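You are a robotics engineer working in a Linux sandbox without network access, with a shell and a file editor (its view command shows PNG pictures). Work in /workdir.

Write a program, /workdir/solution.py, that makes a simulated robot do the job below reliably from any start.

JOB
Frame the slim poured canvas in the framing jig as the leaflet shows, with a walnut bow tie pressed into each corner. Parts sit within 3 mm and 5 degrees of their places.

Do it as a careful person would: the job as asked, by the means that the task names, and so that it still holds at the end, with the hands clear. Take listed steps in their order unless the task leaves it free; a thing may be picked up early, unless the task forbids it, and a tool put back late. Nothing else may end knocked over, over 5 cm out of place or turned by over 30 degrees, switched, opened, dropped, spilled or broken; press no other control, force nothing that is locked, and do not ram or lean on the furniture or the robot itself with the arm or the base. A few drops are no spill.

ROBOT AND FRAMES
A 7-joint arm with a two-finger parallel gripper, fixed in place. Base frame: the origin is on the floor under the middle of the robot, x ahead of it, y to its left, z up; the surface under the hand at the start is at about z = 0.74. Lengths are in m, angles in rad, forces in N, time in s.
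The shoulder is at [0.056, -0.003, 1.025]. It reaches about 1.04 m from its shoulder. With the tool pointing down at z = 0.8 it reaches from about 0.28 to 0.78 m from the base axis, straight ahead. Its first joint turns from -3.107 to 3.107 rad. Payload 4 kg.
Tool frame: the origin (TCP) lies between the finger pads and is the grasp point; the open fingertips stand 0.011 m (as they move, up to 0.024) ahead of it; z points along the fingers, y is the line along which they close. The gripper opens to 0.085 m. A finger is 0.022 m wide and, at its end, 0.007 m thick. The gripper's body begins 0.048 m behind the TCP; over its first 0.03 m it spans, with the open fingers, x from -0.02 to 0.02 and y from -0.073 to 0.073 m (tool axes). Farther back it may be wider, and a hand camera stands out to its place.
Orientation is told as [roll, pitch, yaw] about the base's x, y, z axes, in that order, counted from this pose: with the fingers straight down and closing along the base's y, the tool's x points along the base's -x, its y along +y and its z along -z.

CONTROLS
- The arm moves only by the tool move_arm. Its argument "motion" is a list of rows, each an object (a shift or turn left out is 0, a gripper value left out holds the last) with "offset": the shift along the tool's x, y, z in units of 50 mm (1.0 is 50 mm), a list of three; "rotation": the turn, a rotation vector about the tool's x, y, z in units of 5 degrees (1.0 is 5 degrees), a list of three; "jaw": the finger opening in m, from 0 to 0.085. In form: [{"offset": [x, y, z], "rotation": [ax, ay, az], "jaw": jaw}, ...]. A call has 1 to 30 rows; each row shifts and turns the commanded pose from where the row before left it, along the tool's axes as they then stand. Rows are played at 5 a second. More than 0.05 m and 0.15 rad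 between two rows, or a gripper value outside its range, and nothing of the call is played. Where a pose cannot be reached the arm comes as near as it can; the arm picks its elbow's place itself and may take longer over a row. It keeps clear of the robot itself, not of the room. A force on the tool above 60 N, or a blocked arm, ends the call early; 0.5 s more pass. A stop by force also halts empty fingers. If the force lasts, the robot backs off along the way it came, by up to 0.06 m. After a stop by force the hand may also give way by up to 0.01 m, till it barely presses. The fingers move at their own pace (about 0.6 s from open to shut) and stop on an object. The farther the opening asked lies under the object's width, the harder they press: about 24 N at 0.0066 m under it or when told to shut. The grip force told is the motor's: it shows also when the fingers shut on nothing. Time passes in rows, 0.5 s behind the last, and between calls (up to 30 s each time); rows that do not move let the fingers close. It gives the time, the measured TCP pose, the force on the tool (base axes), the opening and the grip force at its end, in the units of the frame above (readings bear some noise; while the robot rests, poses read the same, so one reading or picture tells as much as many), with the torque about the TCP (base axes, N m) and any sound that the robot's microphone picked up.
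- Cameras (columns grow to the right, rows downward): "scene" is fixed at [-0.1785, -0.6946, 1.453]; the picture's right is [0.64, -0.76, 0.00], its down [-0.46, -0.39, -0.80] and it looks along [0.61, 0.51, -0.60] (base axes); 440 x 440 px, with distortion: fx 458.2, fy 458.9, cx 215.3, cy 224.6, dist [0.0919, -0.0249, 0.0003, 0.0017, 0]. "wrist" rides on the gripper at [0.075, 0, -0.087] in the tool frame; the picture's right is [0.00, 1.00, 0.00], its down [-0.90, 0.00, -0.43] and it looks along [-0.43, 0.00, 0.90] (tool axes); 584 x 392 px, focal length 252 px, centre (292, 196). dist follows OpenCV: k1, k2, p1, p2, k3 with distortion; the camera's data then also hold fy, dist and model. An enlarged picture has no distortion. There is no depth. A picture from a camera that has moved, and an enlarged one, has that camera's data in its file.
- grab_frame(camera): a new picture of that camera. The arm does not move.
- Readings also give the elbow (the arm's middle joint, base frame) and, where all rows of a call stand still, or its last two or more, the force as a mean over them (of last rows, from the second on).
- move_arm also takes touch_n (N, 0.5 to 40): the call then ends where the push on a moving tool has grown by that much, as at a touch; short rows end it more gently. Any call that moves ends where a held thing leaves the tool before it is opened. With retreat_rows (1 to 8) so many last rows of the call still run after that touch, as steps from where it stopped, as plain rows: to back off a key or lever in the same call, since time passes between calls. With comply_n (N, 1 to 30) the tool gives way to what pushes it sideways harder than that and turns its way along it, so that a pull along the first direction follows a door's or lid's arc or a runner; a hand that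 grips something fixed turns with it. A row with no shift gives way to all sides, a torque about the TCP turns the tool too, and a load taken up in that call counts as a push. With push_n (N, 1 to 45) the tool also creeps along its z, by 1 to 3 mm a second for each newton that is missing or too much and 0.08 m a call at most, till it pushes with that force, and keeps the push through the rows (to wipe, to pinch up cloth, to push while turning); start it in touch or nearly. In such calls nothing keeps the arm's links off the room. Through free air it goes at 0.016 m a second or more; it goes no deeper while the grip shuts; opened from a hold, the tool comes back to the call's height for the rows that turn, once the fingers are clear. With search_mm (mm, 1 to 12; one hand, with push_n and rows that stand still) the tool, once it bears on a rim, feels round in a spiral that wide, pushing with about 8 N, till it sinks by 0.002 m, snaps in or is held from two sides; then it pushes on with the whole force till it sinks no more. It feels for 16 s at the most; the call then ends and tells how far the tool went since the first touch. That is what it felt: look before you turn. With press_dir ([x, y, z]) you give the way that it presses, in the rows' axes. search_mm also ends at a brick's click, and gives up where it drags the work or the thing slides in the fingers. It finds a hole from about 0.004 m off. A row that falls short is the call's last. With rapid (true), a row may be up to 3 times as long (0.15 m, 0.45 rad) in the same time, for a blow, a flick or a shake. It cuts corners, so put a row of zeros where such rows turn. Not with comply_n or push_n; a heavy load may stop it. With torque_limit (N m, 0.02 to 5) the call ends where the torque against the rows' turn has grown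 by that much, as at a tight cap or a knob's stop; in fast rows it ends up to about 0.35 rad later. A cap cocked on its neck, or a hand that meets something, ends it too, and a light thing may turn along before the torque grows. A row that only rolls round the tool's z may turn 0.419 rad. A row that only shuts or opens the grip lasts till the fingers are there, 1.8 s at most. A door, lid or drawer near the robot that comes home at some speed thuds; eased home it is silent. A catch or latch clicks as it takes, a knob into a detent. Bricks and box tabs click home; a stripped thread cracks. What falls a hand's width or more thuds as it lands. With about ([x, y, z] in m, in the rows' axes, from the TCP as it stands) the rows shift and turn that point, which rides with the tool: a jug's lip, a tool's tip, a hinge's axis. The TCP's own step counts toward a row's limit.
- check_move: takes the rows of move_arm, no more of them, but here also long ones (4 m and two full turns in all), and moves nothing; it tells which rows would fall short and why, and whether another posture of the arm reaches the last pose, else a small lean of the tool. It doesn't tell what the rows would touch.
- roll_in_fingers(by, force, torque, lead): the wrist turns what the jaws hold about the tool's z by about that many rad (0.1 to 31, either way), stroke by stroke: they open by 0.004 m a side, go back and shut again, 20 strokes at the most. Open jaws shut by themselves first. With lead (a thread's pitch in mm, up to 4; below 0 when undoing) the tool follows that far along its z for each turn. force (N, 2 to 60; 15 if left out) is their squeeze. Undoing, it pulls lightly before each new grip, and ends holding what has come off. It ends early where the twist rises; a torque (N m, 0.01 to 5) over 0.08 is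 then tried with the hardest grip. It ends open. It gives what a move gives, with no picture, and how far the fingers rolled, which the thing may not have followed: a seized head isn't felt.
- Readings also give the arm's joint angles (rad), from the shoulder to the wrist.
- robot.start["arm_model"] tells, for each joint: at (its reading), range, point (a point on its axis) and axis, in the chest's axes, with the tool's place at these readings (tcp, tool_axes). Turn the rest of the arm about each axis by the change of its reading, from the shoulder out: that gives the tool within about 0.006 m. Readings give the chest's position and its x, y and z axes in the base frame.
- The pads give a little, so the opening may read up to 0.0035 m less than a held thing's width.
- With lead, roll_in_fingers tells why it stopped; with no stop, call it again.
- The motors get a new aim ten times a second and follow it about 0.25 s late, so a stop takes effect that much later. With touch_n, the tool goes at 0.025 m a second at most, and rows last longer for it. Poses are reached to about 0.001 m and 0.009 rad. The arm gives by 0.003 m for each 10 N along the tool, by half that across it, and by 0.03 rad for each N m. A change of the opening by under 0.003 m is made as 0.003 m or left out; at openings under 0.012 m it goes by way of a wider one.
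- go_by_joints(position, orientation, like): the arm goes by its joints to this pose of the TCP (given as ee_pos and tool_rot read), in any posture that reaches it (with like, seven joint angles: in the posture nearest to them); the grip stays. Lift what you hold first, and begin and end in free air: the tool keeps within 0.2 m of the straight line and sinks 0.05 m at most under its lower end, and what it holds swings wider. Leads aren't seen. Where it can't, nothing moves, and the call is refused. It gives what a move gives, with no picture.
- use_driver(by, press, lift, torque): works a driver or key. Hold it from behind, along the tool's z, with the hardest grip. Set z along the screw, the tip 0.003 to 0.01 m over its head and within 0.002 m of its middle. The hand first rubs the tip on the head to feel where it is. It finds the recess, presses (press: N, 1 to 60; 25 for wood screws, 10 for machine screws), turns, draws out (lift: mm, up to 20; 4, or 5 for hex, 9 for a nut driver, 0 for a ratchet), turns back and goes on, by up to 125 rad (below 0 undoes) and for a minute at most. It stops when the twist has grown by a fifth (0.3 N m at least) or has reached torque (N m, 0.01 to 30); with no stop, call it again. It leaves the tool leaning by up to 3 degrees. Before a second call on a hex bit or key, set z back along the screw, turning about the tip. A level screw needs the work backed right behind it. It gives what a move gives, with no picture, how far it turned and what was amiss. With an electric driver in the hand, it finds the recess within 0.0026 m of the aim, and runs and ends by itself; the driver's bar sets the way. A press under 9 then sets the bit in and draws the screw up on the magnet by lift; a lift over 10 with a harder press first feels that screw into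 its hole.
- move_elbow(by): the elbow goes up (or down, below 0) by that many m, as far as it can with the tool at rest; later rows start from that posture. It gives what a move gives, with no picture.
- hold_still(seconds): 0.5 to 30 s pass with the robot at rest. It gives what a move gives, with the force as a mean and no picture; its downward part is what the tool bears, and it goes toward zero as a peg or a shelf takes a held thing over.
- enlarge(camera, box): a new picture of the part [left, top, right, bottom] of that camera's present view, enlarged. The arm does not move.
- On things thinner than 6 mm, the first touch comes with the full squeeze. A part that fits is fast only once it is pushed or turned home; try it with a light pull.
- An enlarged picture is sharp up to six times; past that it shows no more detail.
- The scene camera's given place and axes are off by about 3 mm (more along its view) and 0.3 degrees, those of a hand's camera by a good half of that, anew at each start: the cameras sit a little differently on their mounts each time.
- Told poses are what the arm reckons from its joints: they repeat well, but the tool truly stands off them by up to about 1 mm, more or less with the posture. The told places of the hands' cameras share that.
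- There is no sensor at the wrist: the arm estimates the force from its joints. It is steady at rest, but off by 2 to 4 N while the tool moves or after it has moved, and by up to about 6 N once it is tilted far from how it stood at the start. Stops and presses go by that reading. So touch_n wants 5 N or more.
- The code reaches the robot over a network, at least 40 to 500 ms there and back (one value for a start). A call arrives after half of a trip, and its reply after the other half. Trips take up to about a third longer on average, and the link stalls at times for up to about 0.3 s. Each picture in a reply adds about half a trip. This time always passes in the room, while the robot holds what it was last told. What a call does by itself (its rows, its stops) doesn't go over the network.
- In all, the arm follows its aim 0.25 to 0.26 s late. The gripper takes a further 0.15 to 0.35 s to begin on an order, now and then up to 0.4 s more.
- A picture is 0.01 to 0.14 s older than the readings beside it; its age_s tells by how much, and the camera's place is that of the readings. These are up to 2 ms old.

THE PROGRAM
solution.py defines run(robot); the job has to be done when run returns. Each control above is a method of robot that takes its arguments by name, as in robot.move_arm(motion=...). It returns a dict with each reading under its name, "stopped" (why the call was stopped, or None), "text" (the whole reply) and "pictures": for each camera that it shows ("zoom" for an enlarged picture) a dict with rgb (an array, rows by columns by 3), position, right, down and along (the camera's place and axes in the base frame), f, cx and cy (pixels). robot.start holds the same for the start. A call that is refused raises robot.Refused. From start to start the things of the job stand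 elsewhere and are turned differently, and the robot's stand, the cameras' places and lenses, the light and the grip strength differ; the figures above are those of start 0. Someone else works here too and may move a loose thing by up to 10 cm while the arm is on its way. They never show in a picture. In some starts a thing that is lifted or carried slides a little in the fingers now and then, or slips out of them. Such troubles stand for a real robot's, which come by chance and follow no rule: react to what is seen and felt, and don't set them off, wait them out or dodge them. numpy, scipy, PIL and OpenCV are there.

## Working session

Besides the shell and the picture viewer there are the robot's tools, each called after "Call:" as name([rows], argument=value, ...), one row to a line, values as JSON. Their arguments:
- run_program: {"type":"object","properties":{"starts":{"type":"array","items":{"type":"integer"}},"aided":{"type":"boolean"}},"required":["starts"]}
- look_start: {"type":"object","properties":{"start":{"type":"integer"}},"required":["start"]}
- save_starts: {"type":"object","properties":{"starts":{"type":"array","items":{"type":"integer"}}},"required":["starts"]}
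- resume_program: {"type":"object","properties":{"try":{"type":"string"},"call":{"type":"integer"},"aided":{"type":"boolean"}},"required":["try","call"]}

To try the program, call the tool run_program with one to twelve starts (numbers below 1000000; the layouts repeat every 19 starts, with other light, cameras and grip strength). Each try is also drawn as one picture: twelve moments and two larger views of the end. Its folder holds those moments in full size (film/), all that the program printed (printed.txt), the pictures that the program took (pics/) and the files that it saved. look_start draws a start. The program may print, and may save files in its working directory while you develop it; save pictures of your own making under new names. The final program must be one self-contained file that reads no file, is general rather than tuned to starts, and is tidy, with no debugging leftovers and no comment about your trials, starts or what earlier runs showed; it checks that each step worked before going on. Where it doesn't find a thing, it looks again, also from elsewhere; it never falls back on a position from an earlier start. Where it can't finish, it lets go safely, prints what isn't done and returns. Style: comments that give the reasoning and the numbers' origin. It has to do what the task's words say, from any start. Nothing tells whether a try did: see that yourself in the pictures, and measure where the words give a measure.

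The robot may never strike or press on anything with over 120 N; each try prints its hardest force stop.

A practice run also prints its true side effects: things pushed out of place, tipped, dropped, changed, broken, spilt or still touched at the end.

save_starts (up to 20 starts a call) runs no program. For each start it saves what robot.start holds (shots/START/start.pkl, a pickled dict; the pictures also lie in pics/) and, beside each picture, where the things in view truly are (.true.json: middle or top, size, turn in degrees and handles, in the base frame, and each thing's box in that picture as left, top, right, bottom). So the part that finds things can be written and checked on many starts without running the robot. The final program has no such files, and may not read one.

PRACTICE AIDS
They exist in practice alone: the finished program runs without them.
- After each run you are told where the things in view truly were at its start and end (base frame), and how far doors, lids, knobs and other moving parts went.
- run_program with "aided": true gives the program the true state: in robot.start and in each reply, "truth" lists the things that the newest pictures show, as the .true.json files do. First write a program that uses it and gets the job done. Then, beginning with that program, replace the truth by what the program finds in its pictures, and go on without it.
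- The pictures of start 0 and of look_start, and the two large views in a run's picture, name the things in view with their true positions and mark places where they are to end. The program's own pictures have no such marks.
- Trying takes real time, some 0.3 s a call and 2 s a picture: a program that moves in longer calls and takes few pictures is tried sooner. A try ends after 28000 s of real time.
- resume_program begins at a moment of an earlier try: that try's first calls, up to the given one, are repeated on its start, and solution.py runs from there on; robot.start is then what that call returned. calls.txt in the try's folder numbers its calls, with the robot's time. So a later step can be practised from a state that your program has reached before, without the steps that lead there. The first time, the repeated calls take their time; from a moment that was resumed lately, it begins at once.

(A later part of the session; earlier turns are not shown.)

```bash
cd /workdir && cat src/3_arm.py src/4_room.py
```

```text
# ---------------------------------------------------------------------------------------
# The arm
# ---------------------------------------------------------------------------------------

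DOWN = rigid(turn=(0, np.pi, 0))    # the tool at orientation [0, 0, 0]
OPEN, SHUT = 0.085, 0.0
# From the robot's arm model: where its first two axes meet, and the lengths of its links.
SHOULDER = np.array([0.06, 0.0, 1.0247])
UPPER_ARM, FOREARM, WRIST_TO_TCP = 0.4208, 0.3145, 0.3095


class Surprise(Exception):
    """Things are not as believed: the hand has to come clear and look again."""


def wrist_twist(pose):
    """The last joint's angle at this pose with the elbow up, or None if it is out of reach."""
    reach = pose[:3, 3] - WRIST_TO_TCP * pose[:3, 2] - SHOULDER
    distance = norm(reach)
    if not 0.255 < distance < UPPER_ARM + FOREARM - 0.008:
        return None
    elbow_axis = np.array([-reach[1], reach[0], 0]) / norm(reach[:2])
    sag = np.arccos((distance ** 2 + FOREARM ** 2 - UPPER_ARM ** 2) / (2 * distance * FOREARM))
    forearm = (np.cos(sag) * reach + np.sin(sag) * np.cross(elbow_axis, reach)) / distance
    wrist_axis = np.cross(forearm, pose[:3, 2])
    # The wrist bends by 2.04 rad at most, and spins about when it comes near to straight.
    if not 0.25 < np.arccos(forearm @ pose[:3, 2]) < 2.0 or wrist_axis @ elbow_axis < 0:
        return None
    return np.arctan2(wrist_axis @ pose[:3, 0], wrist_axis @ -pose[:3, 1])


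def reachable(pose):
    """The last joint ends at 3.05 rad; 0.2 rad are left for the elbow's own choice."""
    twist = wrist_twist(pose)
    return twist is not None and abs(twist) < 2.85


def to_polar(pose):
    """Radius, azimuth, height, yaw, and the tool's lean in the axes turned by that yaw."""
    x, y = pose[:2, 3] - SHOULDER[:2]
    lean = turn_between((0, 0, -1), pose[:3, 2])
    yaw = yaw_of(rigid(turn=-lean) @ pose @ DOWN)
    return np.r_[np.hypot(x, y), np.arctan2(y, x), pose[2, 3], yaw,
                 place(level(yaw=-yaw), lean)[:2]]


def from_polar(radius, azimuth, z, yaw, lean_x=0.0, lean_y=0.0):
    x, y = SHOULDER[:2] + radius * np.array([np.cos(azimuth), np.sin(azimuth)])
    return level(x, y, z, yaw) @ rigid(turn=(lean_x, lean_y, 0)) @ DOWN


def route(start, goal, twist=None):
    """Poses a row apart that swing round the shoulder from start to goal, or None.

    The hand turns the way that keeps the last joint off its ends; twist is that joint's
    reading at the start, if the arm stands there.
    """
    first, last = to_polar(start), to_polar(goal)
    if twist is None:
        twist = wrist_twist(start)
    if twist is None or wrist_twist(goal) is None:
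        return None
    # For an upright tool the joint's angle is the yaw less the azimuth, but for half a turn.
    turn = wrist_twist(goal) - twist + last[1] - first[1]
    last[3] = first[3] + turn + wrap(last[3] - first[3] - turn)
    change = last - first
    length = norm([change[0], change[1] * max(first[0], last[0]), change[2]])
    count = int(max(length / 0.035, norm(change[3:]) / 0.13)) + 1
    poses = [from_polar(*(first + change * (i + 1) / count)) for i in range(count)]
    return poses if all(wrist_twist(pose) is not None for pose in poses) else None


def route_through(poses, twist=None):
    legs = [route(start, goal, twist if start is poses[0] else None)
            for start, goal in zip(poses, poses[1:])]
    return None if None in legs else sum(legs, [])


class Arm:
    """Turns poses into rows. Rows go on from the commanded pose, so that is kept as aim."""

    def __init__(self, robot):
        self.robot = robot
        self.jaw = OPEN
        self.load = 0.0     # the width of what the fingers should be holding
        self.read(robot.start)
        self.aim = self.pose

    def read(self, reply):
        turn = Rotation.from_euler("xyz", reply["tool_rot"]).as_rotvec()
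        self.pose = rigid(reply["ee_pos"], turn) @ DOWN
        self.opening, self.twist = reply["grip_width"], reply["joint angles"][6]
        self.force = np.array(reply["force"])
        return reply

    def play(self, poses, jaw=None, **options):
        """Go through these poses. Tells why the arm stopped short, if it did."""
        self.jaw = self.jaw if jaw is None else jaw
        for first in range(0, len(poses), 30):
            path = [self.aim] + poses[first:first + 30]
            steps = [difference(a, b) for a, b in zip(path, path[1:])]
            rows = [{"offset": (step[:3] / 0.05).tolist(), "jaw": float(self.jaw),
                     "rotation": (step[3:] / (5 * DEG)).tolist()} for step in steps]
            reply = self.read(self.robot.move_arm(motion=rows, **options))
            self.aim = path[-1]
            if reply["stopped"]:
                # The commanded pose now lies on the way, as far along as the tool got.
                way = [a @ rigid(share * step[:3], share * step[3:])
                       for a, step in zip(path, steps) for share in np.linspace(0, 1, 100)]
                self.aim = min(way, key=lambda pose: norm(pose[:3, 3] - self.pose[:3, 3]))
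                if "now the measured one" in reply["stopped"]:
                    self.aim = self.pose
            # The pads give by 3.5 mm at the most.
            if self.opening < self.load - 3.5 * MM:
                self.load = 0.0
                raise Surprise("a part has slipped from the fingers")
            if reply["stopped"]:
                return reply["stopped"]
        return None

    def way_through(self, *goals):
        poses = route_through([self.aim, *goals], self.twist)
        if poses is None:
            raise Surprise("a pose is out of reach")
        return poses

    def follow(self, poses, jaw=None, **options):
        """Go through free air. The last row stands still, for the arm to settle."""
        why = self.play(poses + poses[-1:], jaw, **options)
        # The joints stick and slip by 0.5 mm; a greater lag means that the aim was lost track of.
        lag = difference(self.aim, self.pose)
        if norm(lag[:3]) > 1.8 * MM or norm(lag[3:]) > 0.02:
            self.aim = self.pose
        if why:
            raise Surprise(f"the arm stopped: {why}")

    def go(self, *goals, jaw=None):
        self.follow(self.way_through(*goals), jaw)

    def settle(self, goal):
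        """Come down to the goal, again and again until the hand stands within 0.3 mm of it."""
        lags = [np.zeros(2)]
        for attempt in range(4):
            aim = level(*-np.mean(lags[attempt > 0:], axis=0)) @ goal
            self.go(lifted(aim, 2 * MM), aim)
            if norm(self.pose[:2, 3] - goal[:2, 3]) < 0.3 * MM:
                return
            lags.append(self.pose[:2, 3] - self.aim[:2, 3])

    def feel(self, *goals, newtons=6):
        """Go slowly through these poses, until something is touched. 6 N is the lightest
        touch that stands out from the error of the force reading."""
        return self.play(self.way_through(*goals), touch_n=newtons)

    def set_jaw(self, jaw):
        self.play([self.aim], jaw)


# ---------------------------------------------------------------------------------------
# Room for the hand, and grips
# ---------------------------------------------------------------------------------------

@functools.lru_cache(maxsize=None)
def hand_shape(opening_mm):
    return Shape([], [lump / MM for lump in finger_lumps(opening_mm * MM) + [PALM] + WRIST_LUMPS])


class Room:
    """What the hand and its load must keep off: the table, things, and loose points."""
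    AMPLE = 25 * MM

    def __init__(self, things, points=np.zeros((0, 3))):
        self.points = np.vstack([surfaces(things), points]) if things else points

    def gap(self, shape, pose, over_table=1.0 * MM):
        """The least distance from the shape to anything, up to AMPLE; below 0 they overlap."""
        corners = place(pose, shape.corners)
        low, high = corners.min(0) - self.AMPLE, corners.max(0) + self.AMPLE
        if corners[:, 2].min() < TABLE_Z + over_table:
            return -self.AMPLE
        near = self.points[self.points[:, 2] > low[2]]
        near = place(inv(pose), near[((near > low) & (near < high)).all(1)])
        gap = self.AMPLE
        for lump, faces in zip(shape.lumps, shape.faces):
            inside = near[((near > lump.min(0) - gap) & (near < lump.max(0) + gap)).all(1)]
            if len(inside):
                gap = min(gap, (inside @ faces[:, :3].T + faces[:, 3]).max(1).min())
        return gap

    def hand_gap(self, tool, *openings):
        return min(self.gap(hand_shape(round(opening / MM)), tool) for opening in openings)


@dataclass(eq=False)
class Grip:
    tool: np.ndarray    # the tool's pose in the part's frame
    width: float
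    cost: float         # 0 for the grip that suits the part best
    fine: bool          # upright and shallow enough to set the part into its place


def grips(kind):
    """The ways to take a part. The hand may lean about the line on which the fingers close,
    which leaves the pads flat on the part and lets the arm reach farther out."""
    # Rows of (turn of the closing line, width, heights of the fingertips over the part's foot),
    # the best first. A bar is taken above its ledge, or above the jig's board if it lies against
    # that. The canvas and the ties sink into the frame, so they are taken by their tops.
    sides = {LONG: [((0, 0, 0), BAR_WIDTH, (8, 13.5))], SHORT: [((0, 0, 0), BAR_WIDTH, (8, 13.5))],
             CANVAS: [((0, 0, 0), CANVAS_WIDTH, (13.5, 5))],
             TIE: [((0, 0, 90), TIE_LENGTH, (7.5, 2.5)), ((0, 0, 0), TIE_WIDTH, (2.5, 7.5)),
                   ((90, 0, 0), TIE_HEIGHT, (2.5, 7.5))]}[kind]
    # Shifts from the middle. The camera sees up to 95 mm along the tool's x, so a long bar is
    # best taken off its middle. Within the leeway the fingers pass between the jig's stops.
    best, leeway, shifts = {
        LONG: (25, 45, (25, *range(-75, 76, 15))), SHORT: (0, 11, range(-22, 23, 11)),
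        CANVAS: (0, 45, range(-60, 61, 15)), TIE: (0, 0, (-7, 0, 7))}[kind]
    # A tie may have fallen on its side or its end, so it is taken from all round.
    quarters, middle = (range(4), TIE_HEIGHT / 2) if kind == TIE else ((0,), 12)
    found = []
    for (turn, width, heights), flip, quarter, shift, lean in itertools.product(
            sides, (0, np.pi), quarters, shifts, np.arange(-45, 46, 15) * DEG):
        for rank, height in enumerate(heights):
            # The lower corner of the 22 mm wide fingertip comes down to that height.
            back = (height + 11 * abs(np.sin(lean)) - middle) / np.cos(lean)
            if back > 5 and lean:
                continue
            tool = (rigid((0, 0, middle * MM), np.array(turn) * DEG) @ level(yaw=flip)
                    @ rigid(turn=(0, quarter * np.pi / 2, 0))
                    @ rigid((-shift * MM, 0, 0), (0, lean, 0)) @ DOWN
                    @ level(z=-back * MM - tip_ahead(width * MM)))
            fine = (lean == quarter == 0 and width == sides[0][1] and abs(shift - best) <= leeway
                    and (rank == 0 or kind in (LONG, SHORT)))
            cost = abs(shift - best) / 40 + abs(lean) / (20 * DEG) + (height > 7) * (not fine) / 2
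            found.append(Grip(tool, width * MM, cost + rank * fine, fine))
    return found


GRIPS = {kind: grips(kind) for kind in KIT}
HOVER = 50 * MM     # a part that is lifted so far passes 18 mm over the frame and its ties
SURVEY_Z = 1.08     # at this height the fingertips pass 6 cm over the leaflet


@dataclass(eq=False)
class Hold:
    """A grip on a part as it lies."""
    part: Thing
    grip: Grip
    skew: float         # the hand's yaw against the part's; the pads then turn the part square
    opening: float      # of the fingers as they come down
    cost: float

    @property
    def tool(self):
        tool = self.part.pose @ self.grip.tool
        tips = rigid(place(tool, (0, 0, tip_ahead(self.grip.width))))
        return tips @ level(yaw=self.skew) @ inv(tips) @ tool

    @property
    def across(self):
        """The opening at which the fingers first touch the part."""
        return self.grip.width / np.cos(self.skew) + 22 * MM * abs(np.tan(self.skew))

    @property
    def held(self):
        """The part as it will sit in the tool frame."""
        return Thing(self.part.kind, inv(self.grip.tool))


def usable(tool):
    """Within reach, also from straight above, and leaning by no more than 50 degrees."""
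    return tool[2, 2] < -np.cos(50 * DEG) and reachable(tool) and reachable(lifted(tool, HOVER))


def holds(part, room, fine, skews=(0,)):
    """The grips on the part for which the hand has reach and room, the best first."""
    found = []
    for grip, skew in itertools.product(GRIPS[part.kind], skews):
        hold = Hold(part, grip, skew, 0.0, grip.cost + abs(skew) / (12 * DEG))
        if (fine and not grip.fine) or not usable(tool := hold.tool):
            continue
        if skew and room.gap(part.shape, tool @ inv(grip.tool), over_table=-1) < 0:
            continue
        # 7 mm a side take up any error in the part's place; 3 mm do after a close look.
        for spare in (14 * MM, 6 * MM):
            hold.opening = hold.across + spare
            gap = room.hand_gap(tool, hold.opening, grip.width)
            if gap > 1.2 * MM and hold.opening < OPEN:
                hold.cost += max(0, 5 - gap / MM) / 2 + (14 - spare / MM) / 8
                found.append(hold)
                break
    return sorted(found, key=lambda hold: hold.cost)


def releases(held, upright):
    """The poses, but for their place and yaw, in which the hand can set a held part down."""
    turns = [(0, 0, 0)]
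    if held.kind == TIE:
        # A tie is the same upside down. It may also be left on a side or on an end.
        turns += [(180, 0, 0), (90, 0, 0), (-90, 0, 0), (0, 90, 0), (0, -90, 0)][:1 if upright else 5]
    # Let go at a lean of 15 degrees, a tie rights itself.
    poses = [rigid(turn=np.array(turn) * DEG) @ rigid(turn=held.pose[1, :3] * lean * DEG)
             for turn in turns for lean in ((0, 15, -15) if held.kind == TIE else (0,))]
    return [Thing(held.kind, pose).standing(TABLE_Z).pose for pose in poses
            if (pose @ inv(held.pose))[2, 2] < -np.cos(50 * DEG)]


def find_way(start, goal, held, room, *openings, twist=None):
    """Poses from start to goal by the first of some ever wider detours that has room."""
    def gap(pose):
        load = room.gap(held.shape, pose @ held.pose, -1) if held else room.AMPLE
        return min(load, room.hand_gap(pose, *openings))

    needed = min(12 * MM, gap(start), gap(goal)) - 1 * MM
    for radius, z in ((1, 0), (0.62, 0), (0.5, 0), (0.62, 0.88), (0.42, 0.88), (0.5, SURVEY_Z)):
        stops = []
        for pose in (start, goal):
            polar = to_polar(pose)
            if polar[0] > radius or polar[2] < z:
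                stops.append(from_polar(min(polar[0], radius), polar[1], max(polar[2], z),
                                        *polar[3:6 if held else 4]))
        poses = route_through([start, *stops, goal], twist)
        if poses and all(gap(pose) > needed for pose in poses):
            return poses
    return None
```

```bash
cd /workdir && sed -n 1,330p src/5_job.py
```

```text
# ---------------------------------------------------------------------------------------
# The job
# ---------------------------------------------------------------------------------------

# The parts' places in the jig's frame, in the leaflet's order. A tie's x points into the short bar.
PLACES = {
    LONG: [level(0, -CORNER_Y * MM), level(0, CORNER_Y * MM, yaw=np.pi)],
    SHORT: [level(CORNER_X * MM, yaw=np.pi / 2), level(-CORNER_X * MM, yaw=-np.pi / 2)],
    TIE: [level(i * CORNER_X * MM, j * CORNER_Y * MM, (BAR_HEIGHT - POCKET_DEPTH) * MM,
                np.arctan2(-j, i)) for i in (1, -1) for j in (-1, 1)],
    CANVAS: [level(z=LEDGE_HEIGHT * MM)]}
RIM = POCKET_DEPTH * MM
CAUGHT = RIM - 3.5 * MM     # a tie whose foot is lower than this is well past the pocket's mouth


def note(*a):
    pass


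def d6(a, b):
    return difference(a, b) * np.repeat([1e3, 57.3], 3)


def bars_at(corner):
    """The places of the short and the long bar that meet at a tie's place."""
    return (SHORT, corner // 2), (LONG, corner % 2)


def lies_in(part, goal):
    """The job allows 3 mm and 5 degrees; the rest is left for the error of the measurement."""
    if part.kind == TIE:
        x, y, z = place(inv(goal), part.middle)
        return np.hypot(x, y) < 3 * MM and z - TIE_HEIGHT / 2 * MM < CAUGHT
    off = difference(goal, part.pose)
    return norm(off[:3]) < 2.2 * MM and norm(off[3:]) < 2.5 * DEG


def pocket_surround(goal):
    return place(goal, raised(rectangle(0.014, 0.008), RIM))


def pocket_halves(goal, picture, others=()):
    """Where the two bars' halves of a pocket meet the mitre, first that on the goal's x side."""
    halves = [locate(Thing(POCKET, goal @ level(yaw=yaw)), picture, spread(1.2, 1.2), others)
              for yaw in (0, np.pi)]
    note(" halves", *[x for h in halves for x in (h.support, d6(goal, h.pose)[:2])])
    if min(half.support for half in halves) < 0.5:
        return None
    return np.array([half.pose[:3, 3] for half in halves])


@dataclass
class Move:
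    hold: Hold
    goal: np.ndarray    # where the part is to go
    number: int = None  # of its place in the jig; None if it goes to a spot on the table


class Job:
    def __init__(self, robot):
        self.robot, self.arm = robot, Arm(robot)
        mount = inv(self.arm.pose) @ told_pose(robot.start["pictures"]["wrist"])
        self.camera = Camera(mount, np.eye(4), None)
        self.jig = self.leaflet = None
        self.loose, self.clutter = [], np.zeros((0, 3))
        self.fitted = {}        # (kind, number of the place): the part in it
        self.held = None        # a Thing whose pose is in the tool frame
        self.on_table = []      # points where things have been seen to lie
        self.ghosts = []        # parts that seemed to be there, but were not on a closer look
        self.examined = None    # the part that was last seen from several sides
        self.sweeps = 0
        self.misses = 0         # how often in a row a part was not quite where the hand went
        self.sure = False       # whether the loose parts are known
        self.checked = True     # whether the fitted parts are known to be in place

    def things(self, but=None):
        everything = [self.jig, self.leaflet, *self.fitted.values(), *self.loose]
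        return [thing for thing in everything if thing is not None and thing is not but]

    def room(self, but=None):
        return Room(self.things(but), self.clutter)

    def goal(self, kind, number):
        return self.jig.pose @ PLACES[kind][number]

    def open_places(self, kind):
        return [i for i in range(KIT[kind]) if (kind, i) not in self.fitted]

    def missing(self, kind):
        return len(self.open_places(kind)) - sum(part.kind == kind for part in self.loose)

    def on_top(self):
        """Loose parts that lie on something. On the table no middle is higher than 10 mm."""
        return [part for part in self.loose if part.middle[2] > TABLE_Z + 13 * MM]

    def ghosts_at(self, part):
        return sum(ghost.kind == part.kind and norm(ghost.middle[:2] - part.middle[:2]) < 15 * MM
                   for ghost in self.ghosts)

    # ----- Looking -----

    def look(self, points=None):
        """A picture; with points, the part of it that shows them, enlarged up to six times."""
        if points is None:
            shot = self.robot.grab_frame(camera="wrist")["pictures"]["wrist"]
            return Picture(shot, self.camera, self.arm.opening)
        whole = self.robot.start["pictures"]["wrist"]
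        size = np.array(whole["rgb"].shape[1::-1])
        seen = place(inv(self.arm.pose @ self.camera.mount @ self.camera.error), points)
        pixels = np.clip(whole["f"] * seen[:, :2] / seen[:, 2:] + size / 2, 0, size)
        box = np.ceil(size * np.clip(((np.ptp(pixels, axis=0) + 16) / size).max(), 1 / 6, 1))
        corner = np.clip(np.round((pixels.min(0) + pixels.max(0) - box) / 2), 0, size - box)
        reply = self.robot.enlarge(camera="wrist", box=[int(n) for n in (*corner, *corner + box)])
        return Picture(reply["pictures"]["zoom"], self.camera, self.arm.opening)

    def sweep(self):
        """Pictures from an arc over the whole reach, the camera looking along the arc. Each
        sweep takes another radius than the last, to see what that one could not."""
        arm = self.arm
        radius = (0.5, 0.56, 0.44)[self.sweeps % 3]
        self.sweeps += 1
        side = 1 if arm.twist > 0 else -1
        # The camera looks back under the hand, so the arc is set off against that way.
        azimuths = (np.arange(-60, 61, 15) + 12 * side) * DEG
        here = to_polar(arm.aim)
        self.travel(from_polar(min(here[0], radius), here[1], SURVEY_Z, here[3]), OPEN)
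        pictures = []
        for azimuth in azimuths[::-1] if here[1] > 0 else azimuths:
            arm.go(from_polar(radius, azimuth, SURVEY_Z, azimuth + np.pi + side * np.pi / 2))
            if not pictures:
                arm.read(self.robot.move_elbow(by=0.3))
            pictures.append(self.look())
        return pictures

    def look_round(self, thing):
        """Close pictures of the thing and what is round it, with the hand turned three ways."""
        middle, room, pictures = thing.middle, self.room(), []
        outward = level(*middle, np.arctan2(middle[1] - SHOULDER[1], middle[0] - SHOULDER[0]))
        surround = place(outward, raised(rectangle(0.04, 0.04), 0)) if thing.kind == TIE else None
        for twist in np.array([90, 0, -90]) * DEG * (1 if self.arm.twist > 0 else -1):
            for distance, lean in itertools.product((0.15, 0.22, 0.3), (0, 15, -15, 30, 45)):
                # The middle of the picture lies 5 cm to the side of the tool's axis.
                tool = (outward @ rigid(turn=(0, -lean * DEG, 0)) @ level(yaw=np.pi + twist)
                        @ DOWN @ level(0.05, 0, -distance))
                if (reachable(tool) and room.hand_gap(tool, OPEN) >= room.AMPLE
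                        and (poses := self.way_to(tool, OPEN))):
                    self.arm.follow(poses, OPEN)
                    pictures.append(self.look(surround))
                    break
        return pictures

    def examine(self, rough):
        """Find out whether a part lies about here, and how."""
        self.examined = identify(rough, self.look_round(rough), self.things())
        note("examine", rough.kind, rough.middle * 1e3, *((self.examined.middle * 1e3, self.examined.pose[2, :3], yaw_of(self.examined.pose) / DEG) if self.examined else ["nothing"]))
        if self.examined:
            self.loose.append(self.examined)
        else:
            self.ghosts.append(rough)
        return self.examined

    def search(self, kind, pictures, plan):
        """Examine the likeliest places for a part that is missing."""
        guesses = [(score - 0.15 * self.ghosts_at(guess), guess)
                   for score, guess in guess_places(kind, pictures, self.things(), plan)
                   if score > 0.25 and not guess.overlaps(self.things())]
        for _ in range(3):
            if guesses and self.missing(kind):
                note("guess", max(score for score, _ in guesses))
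                best = max(guesses, key=lambda guess: guess[0])[1]
                self.examine(best)
                guesses = [(score, guess) for score, guess in guesses
                           if norm(guess.middle[:2] - best.middle[:2]) > 25 * MM]

    def survey(self, kind):
        """Find everything afresh, and search on if a part of this kind is not on the table."""
        pictures = self.sweep()
        self.loose = []
        if self.camera.grey is None:
            # Most of what lies ahead of the fingers is bare table.
            self.camera.grey = np.median(
                [picture.rgb[:220:4, 150:430:4] for picture in pictures], axis=(0, 1, 2))
        self.leaflet = self.leaflet or find_leaflet(pictures)
        if self.jig is None:
            self.jig = find_jig(pictures)
            if self.jig is None:
                raise Surprise("the jig was not found")
            # As the hand turns, the camera's mounting error turns with it, but the jig does not.
            self.jig.pose = fit_edges(self.jig, self.look_round(self.jig), spread(5, 5, yaw=2),
                                      reach=8, camera_doubt=spread(3, 3, 3, 0.3, 0.3, 0.3)).pose
            note("calib", difference(np.eye(4), self.camera.error) * 1e3, self.jig.pose[:2, 3] * 1e3, yaw_of(self.jig.pose) / DEG)
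        wanted = {each: self.missing(each) for each in KIT}
        self.loose = [part for part in find_parts(pictures, wanted, self.things())
                      if not self.ghosts_at(part)]
        self.clutter = find_clutter(pictures, self.things())
        self.on_table += [point[:2] for thing in self.things() for point in thing.corners]
        note("survey", len(self.clutter), *[f"{p.kind[0]}{p.middle[:2].round(3)}" for p in self.loose])
        if self.missing(kind):
            # What slips from the fingers mostly lands on the jig or near it.
            middle = self.jig.middle[:2]
            self.search(kind, self.look_round(self.jig), Plan(middle - 0.22, middle + 0.22, 1.5 * MM))
            if self.missing(kind):
                self.search(kind, pictures, Plan(*WORKSPACE, 2 * MM))
            self.clutter = find_clutter(pictures, self.things())
        self.sure, self.checked = True, not self.fitted

    def in_jig(self, part, pictures):
        """The part as it lies in the jig, or None. The jig is measured in the same pictures."""
        others = [thing for thing in self.things(but=part) if thing is not self.jig]
        jig = fit_edges(self.jig, pictures, spread(1.5, 1.5, yaw=0.3), others + [part], reach=4)
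        error = jig.pose @ inv(self.jig.pose)
        fit = fit_edges(Thing(part.kind, error @ part.pose), pictures, spread(2, 2, 0.3, 0.5, 1, 1),
                        self.things(but=part), reach=8)
        note("in jig", part.kind, jig.support, fit.support, fit.seen, d6(part.pose, inv(error) @ fit.pose))
        return Thing(part.kind, inv(error) @ fit.pose) if fit.support > 0.45 else None

    def check_frame(self):
        """Look whether the fitted parts are in place. Bars that hold a tie must be."""
        pictures = self.look_round(self.jig)
        tied = {bar for kind, number in self.fitted if kind == TIE for bar in bars_at(number)}
        for key, part in list(self.fitted.items()):
            if part.kind == TIE:
                note("tie share", colour_share(pictures, "pine", part.pose, np.mgrid[-8:9, -2:3, 14:15]))
                seen = part if shows_tie(pictures, part.pose) else None
            else:
                seen = part if key in tied else self.in_jig(part, pictures)
            if seen is None:
                del self.fitted[key]
                raise Surprise(f"a {part.kind} is no longer in its place")
            if not lies_in(seen, self.goal(*key)):
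                del self.fitted[key]
                self.loose.append(seen)
        self.checked = True

    # ----- Planning -----

    def fitting_moves(self, part, room):
        """The ways to take the part straight to one of its open places, with their costs."""
        for hold, number in itertools.product(holds(part, room, fine=True),
                                              self.open_places(part.kind)):
            for turn in (0, np.pi) if part.kind == TIE else (0,):
                goal = self.goal(part.kind, number) @ level(yaw=turn)
                tool = goal @ hold.grip.tool
                if usable(tool) and room.hand_gap(lifted(tool, 20 * MM), hold.opening) > 3 * MM:
                    yield hold.cost + abs(wrist_twist(tool)) / 10, Move(hold, goal, number)

    def free_spots(self, held, width, start, room, upright):
        """Poses on the table, the nearest first, in which a part that is held at start can be
        set down and easily taken again. A table is convex, so all between things is table."""
        table = ConvexHull(self.on_table).equations
        here = to_polar(start)
        spots = sorted(
            itertools.product(np.arange(0.34, 0.69, 0.035), here[1] + np.arange(-8, 9) * 0.07,
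                              np.arange(-12, 12) * 15 * DEG),
            key=lambda s: abs(np.hypot(s[0] - here[0], (s[1] - here[1]) * s[0]) - 0.05) + abs(s[2]) / 25)
        for release, (radius, azimuth, turn) in itertools.product(releases(held, upright), spots):
            x, y = from_polar(radius, azimuth, 0, 0)[:2, 3]
            spot = level(x, y, 0, here[3] + turn - to_polar(release @ inv(held.pose))[3]) @ release
            tool = spot @ inv(held.pose)
            lying = Thing(held.kind, level(x, y, TABLE_Z, yaw_of(spot)))
            if ((table @ (x, y, 1)).max() < 0 and usable(tool)
                    and room.gap(held.shape, spot, over_table=-1) >= room.AMPLE
                    and room.hand_gap(tool, width + 12 * MM) > 5 * MM
                    and any(cost < 1.2 for cost, _ in self.fitting_moves(lying, room))):
                yield spot

    def free_spot(self, held, width, start, room, upright=False):
        for spot in itertools.islice(self.free_spots(held, width, start, room, upright), 20):
            if find_way(start, lifted(spot @ inv(held.pose), HOVER), held, room, width):
                return spot
        return None

    def plan(self, kind):
        """The next move toward fitting a part of this kind. What lies on top goes first."""
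        parts = self.on_top() or [part for part in self.loose if part.kind == kind]
        if not parts:
            raise Surprise(f"a {kind} was not found")
        moves = [move for part in parts if part.kind == kind
                 for move in self.fitting_moves(part, self.room(but=part))]
        if moves:
            return min(moves, key=lambda move: move[0])[1]
        # A part that lies too far, too near or awkwardly is first set upright where it is easy
        # to take; failing that, it is moved there as it lies, or else one that is in its way is.
        neighbours = [other for other in self.loose if other not in parts
                      and Room(parts).gap(other.shape, other.pose, over_table=-1) < 20 * MM]
        for group, upright in ((parts, True), (parts, False), (neighbours, False)):
            for skew, part in itertools.product(np.array([0, 15, 30, 45]) * DEG, group):
                room = self.room(but=part)
                for hold in [hold for hold in holds(part, room, False, {skew, -skew})
                             if releases(hold.held, upright)][:6]:
                    spot = self.free_spot(hold.held, hold.grip.width, lifted(hold.tool, HOVER),
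                                          room, upright)
                    if spot is not None:
                        return Move(hold, spot)
        raise Surprise(f"the hand can't get at a {parts[0].kind}")

    # ----- Handling -----

    def way_to(self, goal, jaw=None):
        arm = self.arm
        return find_way(arm.aim, goal, self.held, self.room(), arm.opening,
                        arm.opening if jaw is None else jaw, twist=arm.twist)

    def travel(self, goal, jaw=None):
        poses = self.way_to(goal, jaw)
        if poses is None:
            raise Surprise("there is no free way for the hand")
        self.arm.follow(poses, jaw)

    def carrying(self, pose):
        """The tool's pose when the held part is at this one."""
        return pose @ inv(self.held.pose)

    def held_off(self, pose):
        """Where the held part is, in the axes of this pose."""
        return difference(pose, self.arm.pose @ self.held.pose)

    def refit(self, part):
        """Measure the part in an enlarged picture. Tells how far off it was; inf if not seen."""
        fit = locate(part, self.look(part.corners), spread(3, 3, yaw=8 if part.kind == TIE else 2),
                     self.things(but=part))
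        note("look", part.kind, fit.support, fit.seen, d6(part.pose, fit.pose)[[0, 1, 5]])
        moved = part.misfit(fit.pose)
        # Right fits have a support of 0.6 and more, a tie in the wrong stance about 0.35. Less
        # will do if it only confirms what has just been seen from several sides.
        if fit.support < (0.35 if part is self.examined and moved < 3 * MM else 0.55):
            return np.inf
        part.pose = fit.pose
```

```bash
cd /workdir && sed -n 331,600p src/5_job.py; cat dev/build.py dev/tail.py; cat dev/t_id4.py
```

```text
        return moved

    def grasp(self, hold):
        """Shut the fingers on the part. It may be moved at any time, so it is measured from
        above and again between the fingers. Tells how far off it was, if too far for this hold."""
        arm, part = self.arm, hold.part
        self.travel(lifted(hold.tool, HOVER), OPEN)
        moved = self.refit(part)
        if moved > 4 * MM or not usable(hold.tool):
            return moved
        arm.go(lifted(hold.tool, HOVER - 10 * MM), jaw=hold.opening)
        arm.feel(lifted(hold.tool, 25 * MM), hold.tool)
        if arm.pose[2, 3] > hold.tool[2, 3] + 2 * MM:
            raise Surprise("the fingers met something")
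        moved = self.refit(part)
        if moved > 3 * MM:
            arm.go(lifted(arm.aim, HOVER))
            return moved
        arm.set_jaw(SHUT)
        note("grip", arm.opening * 1e3, d6(hold.tool, arm.pose))
        if not hold.grip.width - 3.5 * MM < arm.opening < hold.across + 1.5 * MM:
            raise Surprise(f"the fingers missed a {part.kind}")
        # The pads centre and square the part; along them it stays where it lay.
        off = difference(arm.pose, hold.tool) * (1, 0, 1, 0, 1, 0)
        self.held = Thing(part.kind, rigid(off[:3], off[3:]) @ hold.held.pose)
        arm.load = hold.grip.width
        return None

    def measure_held(self, picture):
        """Fit the part in the fingers, where it may have slid. One picture hardly tells the
        height of a thing as small as a tie; if that has slid down, the first touch will."""
        held = Thing(self.held.kind, picture.tool @ self.held.pose)
        doubt = spread(3, 0.7, 0.05, 0.3, 4, 0.7) if held.kind == TIE else spread(6, 0.5, 2.5, 0.3, 4, 0.5)
        fit = locate(held, picture, doubt, axes=picture.tool)
        note("held", fit.support, fit.seen, d6(held.pose, fit.pose))
        if fit.support < 0.45:
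            raise Surprise(f"a {held.kind} has shifted in the fingers")
        self.held.pose = inv(picture.tool) @ fit.pose
        return Thing(held.kind, fit.pose)

    def let_go(self):
        self.arm.load, self.held = 0.0, None
        self.arm.set_jaw(min(self.arm.opening + 12 * MM, OPEN))

    def set_down(self, spot):
        arm, kind = self.arm, self.held.kind
        self.travel(self.carrying(lifted(spot, HOVER)))
        # A part that hangs askew touches early; a firmer touch brings it level.
        for newtons in (6, 10):
            arm.feel(self.carrying(lifted(spot, -4 * MM)), newtons=newtons)
            note("down", self.held_off(spot)[:3] * 1e3)
            if norm(self.held_off(spot)[:3]) < 5 * MM:
                break
        self.let_go()
        arm.go(lifted(arm.aim, HOVER))
        part = rested(Thing(kind, spot), self.things())
        self.loose.append(part.turned(np.pi * part.pose[:3, 0]) if part.pose[2, 2] < -0.5 else part)

    def lay(self, goal):
        """Lay a bar or the canvas into the jig, and see how it has come to lie."""
        arm, kind = self.arm, self.held.kind
        for attempt, outward in enumerate((1.4, 0.7, 2.2, 1.4)):
            self.travel(self.carrying(lifted(goal, 38 * MM)))
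            picture = self.look()
            held = self.measure_held(picture)
            # The jig is measured in the same picture, which cancels the arm's and camera's errors.
            jig = fit_edges(self.jig, [picture], spread(1.5, 1.5, yaw=0.3),
                            self.things(but=self.jig) + [held], reach=4)
            target = jig.pose @ inv(self.jig.pose) @ goal
            # A short bar keeps clear of the long bars' mitres by coming down a little outside its
            # place, and moves in above the slopes of the stops.
            outward *= MM * (kind == SHORT)
            way = [self.carrying(target @ level(y=-share * outward, z=z * MM))
                   for share, z in ((1, 24), (1, 11), (0.3, 7.5), (0.15, -5))]
            arm.settle(way[0])
            arm.feel(*way[1:], newtons=7 + 2 * attempt)
            note("laid", d6(target, arm.pose @ self.held.pose), arm.force)
            height = self.held_off(target)[2]
            if height < (2 + attempt) * MM:
                break
            arm.go(lifted(arm.aim, 30 * MM - height))
        else:
            raise Surprise(f"a {kind} does not go into its place")
        self.let_go()
        arm.go(lifted(arm.aim, 30 * MM), lifted(arm.aim, HOVER))
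        arm.set_jaw(OPEN)
        part = self.in_jig(Thing(kind, goal), [self.look()])
        if part is None:
            raise Surprise(f"a {kind} does not lie in its place")
        self.loose.append(part)

    def over_pocket(self, goal, height):
        """The hand's pose with its shut fingertips so high over the top of a seated tie."""
        top = level(*goal[:3, 3], yaw_of(goal)) @ level(z=TIE_HEIGHT * MM + tip_ahead(SHUT))
        tools = [top @ level(yaw=quarter * np.pi / 2) @ DOWN for quarter in range(4)]
        return lifted(min(tools, key=lambda tool: (
            not usable(tool), norm(difference(self.arm.aim, tool)[3:]))), height)

    def true_up(self):
        """The jig leaves each bar free to slide along itself by a few mm. Shift bars until the
        halves of all empty pockets are in line to 1.1 mm; the tie's chamfer does the rest."""
        arm, shifted = self.arm, []
        for _ in range(4):
            wishes, steps = {}, {}
            for corner in self.open_places(TIE):
                goal = self.goal(TIE, corner)
                self.travel(self.over_pocket(goal, 30 * MM), OPEN)
                halves = pocket_halves(goal, self.look(pocket_surround(goal)))
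                if halves is not None:
                    steps[corner] = abs((halves[1] - halves[0]) @ goal[:3, 1])
                    for key, wish in zip(bars_at(corner), halves[::-1] - halves):
                        wishes.setdefault(key, []).append(wish)
            if all(step < 1.1 * MM for step in steps.values()):
                return
            worst = max(steps, key=steps.get)
            # Of that corner's bars, take the one that is free at both ends; or take them in turn.
            key = max(bars_at(worst), key=lambda key: len(wishes[key]) - 0.6 * shifted.count(key))
            shifted.append(key)
            note("shift", key, np.mean(wishes[key], axis=0) * 1e3)
            bar = self.fitted[key]
            ways = holds(bar, self.room(but=bar), fine=True)
            if ways and self.grasp(ways[0]) is None:
                arm.feel(level(*np.mean(wishes[key], axis=0)[:2]) @ arm.aim, newtons=12)
                self.let_go()
                arm.go(lifted(arm.aim, HOVER))

    def insert(self, goal):
        """Set a tie into its pocket as deep as the fingers allow. Tells where the pocket is."""
        arm = self.arm
        # The chamfer catches 0.6 mm. The picture is least sure along the camera's view, so a tie
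        # that lands on the rim is tried again to either side that way (mm away from the camera).
        for shifts in ((0.3, 0.9, -0.3), (0.3, 1.5, -0.9), (0.6, 0, 2.1), (0.3, -1.5, 1.2)):
            self.travel(self.carrying(lifted(goal, RIM + 22 * MM)))
            picture = self.look(np.vstack([place(arm.pose, self.held.corners), pocket_surround(goal)]))
            halves = pocket_halves(goal, picture, [self.measure_held(picture)])
            if halves is None:
                raise Surprise("a pocket can't be seen")
            target = level(*halves.mean(0), yaw_of(goal))
            ahead = -np.r_[arm.aim[:2, 0], 0]
            for shift in shifts:
                arm.settle(self.carrying(level(*ahead * shift * MM) @ lifted(target, RIM + 2 * MM)))
                arm.feel(lifted(arm.aim, -4 * MM), lifted(arm.aim, -8.5 * MM), newtons=8)
                height = self.held_off(target)[2]
                note("  peck", shift, self.held_off(target)[:2] * 1e3 * np.sign(ahead @ target[:3, 1]), (height - RIM) * 1e3, arm.force)
                if height < CAUGHT:
                    self.let_go()
                    arm.go(lifted(arm.aim, 15 * MM))
                    return target
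                arm.go(lifted(arm.aim, 9 * MM))
                if height > RIM + 0.8 * MM:
                    # It hangs lower than was thought, so it was seen farther along the line of sight.
                    sight = self.held.pose[:3, 3] - self.camera.mount[:3, 3]
                    self.held.pose = rigid(sight / sight[2] * (height - RIM)) @ self.held.pose
                    break
        raise Surprise("a bow tie does not go into its pocket")

    def press(self, pocket):
        """Press a tie home with the shut fingers, harder if it stays high, and see that it is in."""
        arm = self.arm
        top = self.over_pocket(pocket, 0)
        self.travel(lifted(top, 14 * MM), SHUT)
        for newtons in (25, 40):
            # The arm gives by 0.3 mm for each newton.
            arm.feel(lifted(top, -newtons / 2 * MM), newtons=newtons)
            proud = arm.pose[2, 3] - top[2, 3]
            note("  press", newtons, proud * 1e3, arm.force)
            if proud < 1.2 * MM:
                break
        arm.go(lifted(top, 15 * MM), lifted(top, 30 * MM))
        arm.set_jaw(OPEN)
        picture = self.look(pocket_surround(pocket))
        note("tie share", colour_share([picture], "pine", pocket, np.mgrid[-8:9, -2:3, 14:15]))
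        if proud > 2.5 * MM or not shows_tie([picture], pocket):
            raise Surprise("a bow tie is not home in its pocket")

    def make(self, move):
        part = move.hold.part
        note("MOVE", part.kind, move.number, part.middle * 1e3, "->", move.goal[:2, 3] * 1e3, "skew", move.hold.skew / DEG, "lean", np.arccos(min(1, -move.hold.tool[2, 2])) / DEG, "cost", move.hold.cost)
        if part.kind == TIE and move.number is not None and not self.on_top():
            self.true_up()
        moved = self.grasp(move.hold)
        self.misses = 0 if moved is None else self.misses + 1
        if moved is None:
            self.loose.remove(part)
            self.arm.go(lifted(self.arm.aim, HOVER))
            if move.number is None:
                self.set_down(move.goal)
            elif part.kind == TIE:
                self.press(self.insert(move.goal))
                self.fitted[TIE, move.number] = Thing(TIE, move.goal)
            else:
                self.lay(move.goal)
        elif moved == np.inf or self.misses > 2:
            self.loose.remove(part)
            if not self.examine(part):
                raise Surprise(f"a {part.kind} is not where it was")

    def clear_hand(self):
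        """Set down what is still held, and rise clear of everything."""
        arm = self.arm

        def rise():
            height = np.clip(TABLE_Z + 0.085 - arm.aim[2, 3], 0, HOVER)
            arm.play([lifted(arm.aim, share * height) for share in (0.5, 1, 1)])

        if arm.load:
            rise()
            spot = self.free_spot(self.held, arm.load, arm.aim, self.room())
            if spot is not None:
                return self.set_down(spot)
            arm.feel(lifted(arm.aim, TABLE_Z - place(arm.aim, self.held.corners)[:, 2].min()))
        if arm.jaw != OPEN:
            self.let_go()
        rise()

    def step(self):
        """Do the next thing. False if nothing is left to do."""
        kind = next((kind for kind in PLACES if self.open_places(kind)), None)
        if not self.sure:
            self.clear_hand()
            self.survey(kind or CANVAS)
            return True
        for part, number in itertools.product(self.loose, self.open_places(kind) if kind else ()):
            if part.kind == kind and lies_in(part, self.goal(kind, number)):
                if kind == TIE:
                    self.press(self.goal(kind, number))
                self.loose.remove(part)
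                self.fitted[kind, number] = Thing(kind, self.goal(kind, number))
                if kind == CANVAS:
                    self.checked = False
                return True
        if not self.checked and not self.on_top():
            self.check_frame()
        elif kind:
            self.make(self.plan(kind))
        else:
            return False
        return True

    def run(self):
        # The job takes some 20 steps if nothing goes wrong.
        troubles = []
        for _ in range(150):
            try:
                if len(troubles) > 24 or not self.step():
                    break
            except (Surprise, self.robot.Refused) as trouble:
                note("SURPRISE", trouble)
                troubles.append(str(trouble))
                self.sure = False
        for _ in range(3):
            try:
                self.clear_hand()
                here = to_polar(self.arm.aim)
                self.travel(from_polar(0.45, here[1], 1.0, here[3]), OPEN)
                break
            except (Surprise, self.robot.Refused) as trouble:
                troubles.append(str(trouble))
        left = [f"{len(self.open_places(kind))} x {kind}" for kind in KIT if self.open_places(kind)]
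        print(f"Not fitted: {', '.join(left)}." if left else "The canvas is framed.")
        if troubles:
            print("On the way:", "; ".join(dict.fromkeys(troubles)))


def run(robot):
    Job(robot).run()
import glob,sys
s=''.join(open(f).read() for f in sorted(glob.glob('/workdir/src/[0-9]_*.py')))
open('/workdir/dev/prog.py','w').write(s)
if 'final' in sys.argv: open('/workdir/solution.py','w').write(s)
elif 'dev' in sys.argv: open('/workdir/solution.py','w').write(s+'\n\n'+open('/workdir/dev/tail.py').read().replace('#ARGS','ARGS=%r'%(['']+sys.argv[2:]))+(open('/workdir/dev/exp.py').read() if 'exp' in sys.argv else ''))
# ---- development only: record calls and state snapshots; replay or resume ----
#ARGS
import pickle as _pk, time as _time, traceback as _tb, os as _os
_lines=[]; _snaps={}
def _fmt(a):
    if isinstance(a,np.ndarray): return '['+' '.join('%.2f'%v for v in a.ravel())+']'
    if isinstance(a,(float,np.floating)): return '%.2f'%a
    return str(a)[:110]
def note(*a): _lines.append('%d '%(len(_REC.log)+_REC.base)+' '.join(map(_fmt,a)))
def _pack(r):
    r=dict(r)
    if r.get('pictures'): r['pictures']={k:{**p,'rgb':cv2.imencode('.png',np.asarray(p['rgb']))[1]} for k,p in r['pictures'].items()}
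    return r
def _unpack(r):
    r=dict(r)
    if r.get('pictures'): r['pictures']={k:{**p,'rgb':cv2.imdecode(p['rgb'],1)} for k,p in r['pictures'].items()}
    return r
class _Rec:
    def __init__(s,robot,old=None,upto=0):
        s.r=robot; s.log=[]; s.old=old; s.upto=upto; s.base=0
        s.start=_unpack(old['start']) if old else robot.start
        s.Refused=robot.Refused if robot else KeyError
    def __getattr__(s,name):
        def call(**k):
            n=len(s.log)
            if n<s.upto:
                assert s.old['log'][n][0]==name,(n,name,s.old['log'][n][0])
                s.log.append(s.old['log'][n]); return _unpack(s.old['log'][n][2])
            if s.r is None: raise SystemExit
            r=getattr(s.r,name)(**k); s.log.append((name,k,_pack(r))); return r
        return call
def _snap(J,tag):
    t=lambda x:x and (x.kind,x.pose.copy())
    _snaps.setdefault(len(_REC.log)+_REC.base,dict(tag=tag,camera=(J.camera.mount,J.camera.error.copy(),J.camera.grey),jig=t(J.jig),leaflet=t(J.leaflet),held=t(J.held),
        loose=[t(x) for x in J.loose],fitted={k:t(x) for k,x in J.fitted.items()},clutter=J.clutter.astype('f4'),on_table=list(J.on_table),
        arm=dict(aim=J.arm.aim,pose=J.arm.pose,jaw=J.arm.jaw,opening=J.arm.opening,twist=J.arm.twist,load=J.arm.load)))
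def _restore(J,s):
    t=lambda x:x and Thing(*x)
    J.camera=Camera(*s['camera']); J.jig,J.leaflet,J.held=t(s['jig']),t(s['leaflet']),t(s['held']); J.loose=[t(x) for x in s['loose']]
    J.fitted={(k[0],min(range(KIT[k[0]]),key=lambda n:norm(J.goal(k[0],n)[:2,3]-x[1][:2,3]))):t(x) for k,x in s['fitted'].items()}; J.sweeps=1; J.clutter=s['clutter']; J.on_table=list(s['on_table']); J.arm.__dict__.update(s['arm']); J.sure=s['tag']!='survey'
def _wrap(name):
    f=getattr(Job,name)
    def w(J,*a,**k): _snap(J,name); return f(J,*a,**k)
    setattr(Job,name,w)
_wrap('survey'); _wrap('plan')
def _main(J): J.run()
def run(robot,old=None,upto=0):
    global _REC
    snap=None
    if old is None and 'snap' in ARGS:
        A=[a for a in ARGS[ARGS.index('snap')+1:] if a!='exp']
        snap=min(zip(A[::2],map(int,A[1::2])),key=lambda a:norm(_pk.load(open(f'/workdir/runs/{a[0]}/snaps.pkl','rb'))[a[1]]['arm']['pose'][:3,3]-robot.start['ee_pos']))
        old=_pk.load(open(f'/workdir/runs/{snap[0]}/log.pkl','rb'))
    elif old is not None: snap=old.get('snap')
    _REC=_Rec(robot,old,upto); t=_time.process_time()
    try:
        J=Job(_REC)
        if snap: _restore(J,_pk.load(open(f'/workdir/runs/{snap[0]}/snaps.pkl','rb'))[snap[1]]); _REC.base=snap[1]
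        _main(J)
    except SystemExit: pass
    except BaseException: _lines.append(_tb.format_exc()); print(_tb.format_exc()[-700:])
    if robot:
        _pk.dump({'start':_pack(_REC.start),'log':_REC.log,'snap':snap},open('log.pkl','wb')); _pk.dump(_snaps,open('snaps.pkl','wb'))
        open('notes.txt','w').write('\n'.join(_lines)+'\n')
        print('calls',len(_REC.log),'cpu',round(_time.process_time()-t),'surprises',sum('SURPRISE' in l for l in _lines))
import sys,re,time; sys.path.insert(0,'dev')
import rp,lg,g,numpy as np,pickle
P=rp.module(); globals().update({k:v for k,v in vars(P).items() if not k.startswith('_')})
for run in sys.argv[1:]:
  D=lg.load(run); base=D['snap'][1] if D.get('snap') else 0; L=D['log']; cnt=0
  for l in open(f'runs/{run}/notes.txt'):
    if ' examine ' not in l or cnt>13: continue
    cnt+=1
    n=int(l.split()[0]); kind=l.split('examine ')[1].split(' [')[0]; mid=np.array(l.split('[')[1].split(']')[0].split(),float)*MM
    ns=[i for i in range(n-9,n+1) if L[i-base-1][0] in ('enlarge','grab_frame')][-3:]
    pics=[rp.pic(P,run,i)[0] for i in ns]; s=rp.pic(P,run,ns[0])[1]; known=[Thing(*s['jig'])]+[Thing(*x) for x in s['fitted'].values()]
    rough=Thing(kind,np.eye(4)); rough=Thing(kind,rigid(mid-rough.middle))
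    t0=time.time(); t=identify(rough,pics,known)
    if t is None: print(n,kind,mid,'none'); continue
    f=fit_edges(t,pics,spread(),known,reach=2)
    sh=[]
    for p in pics:
        m=p.outline([t])*p.clear*(1-p.outline([]))>0; sh.append(p.colour(COLOUR[kind])[m].mean() if m.any() else -1)
    print(n,kind,(t.middle*1e3).round(1),'support %.2f'%f.support,f.seen,'colour',np.round(sh,2),'rest %.1f'%(t.misfit(rested(t,known).pose)*1e3),'%.1fs'%(time.time()-t0))
```

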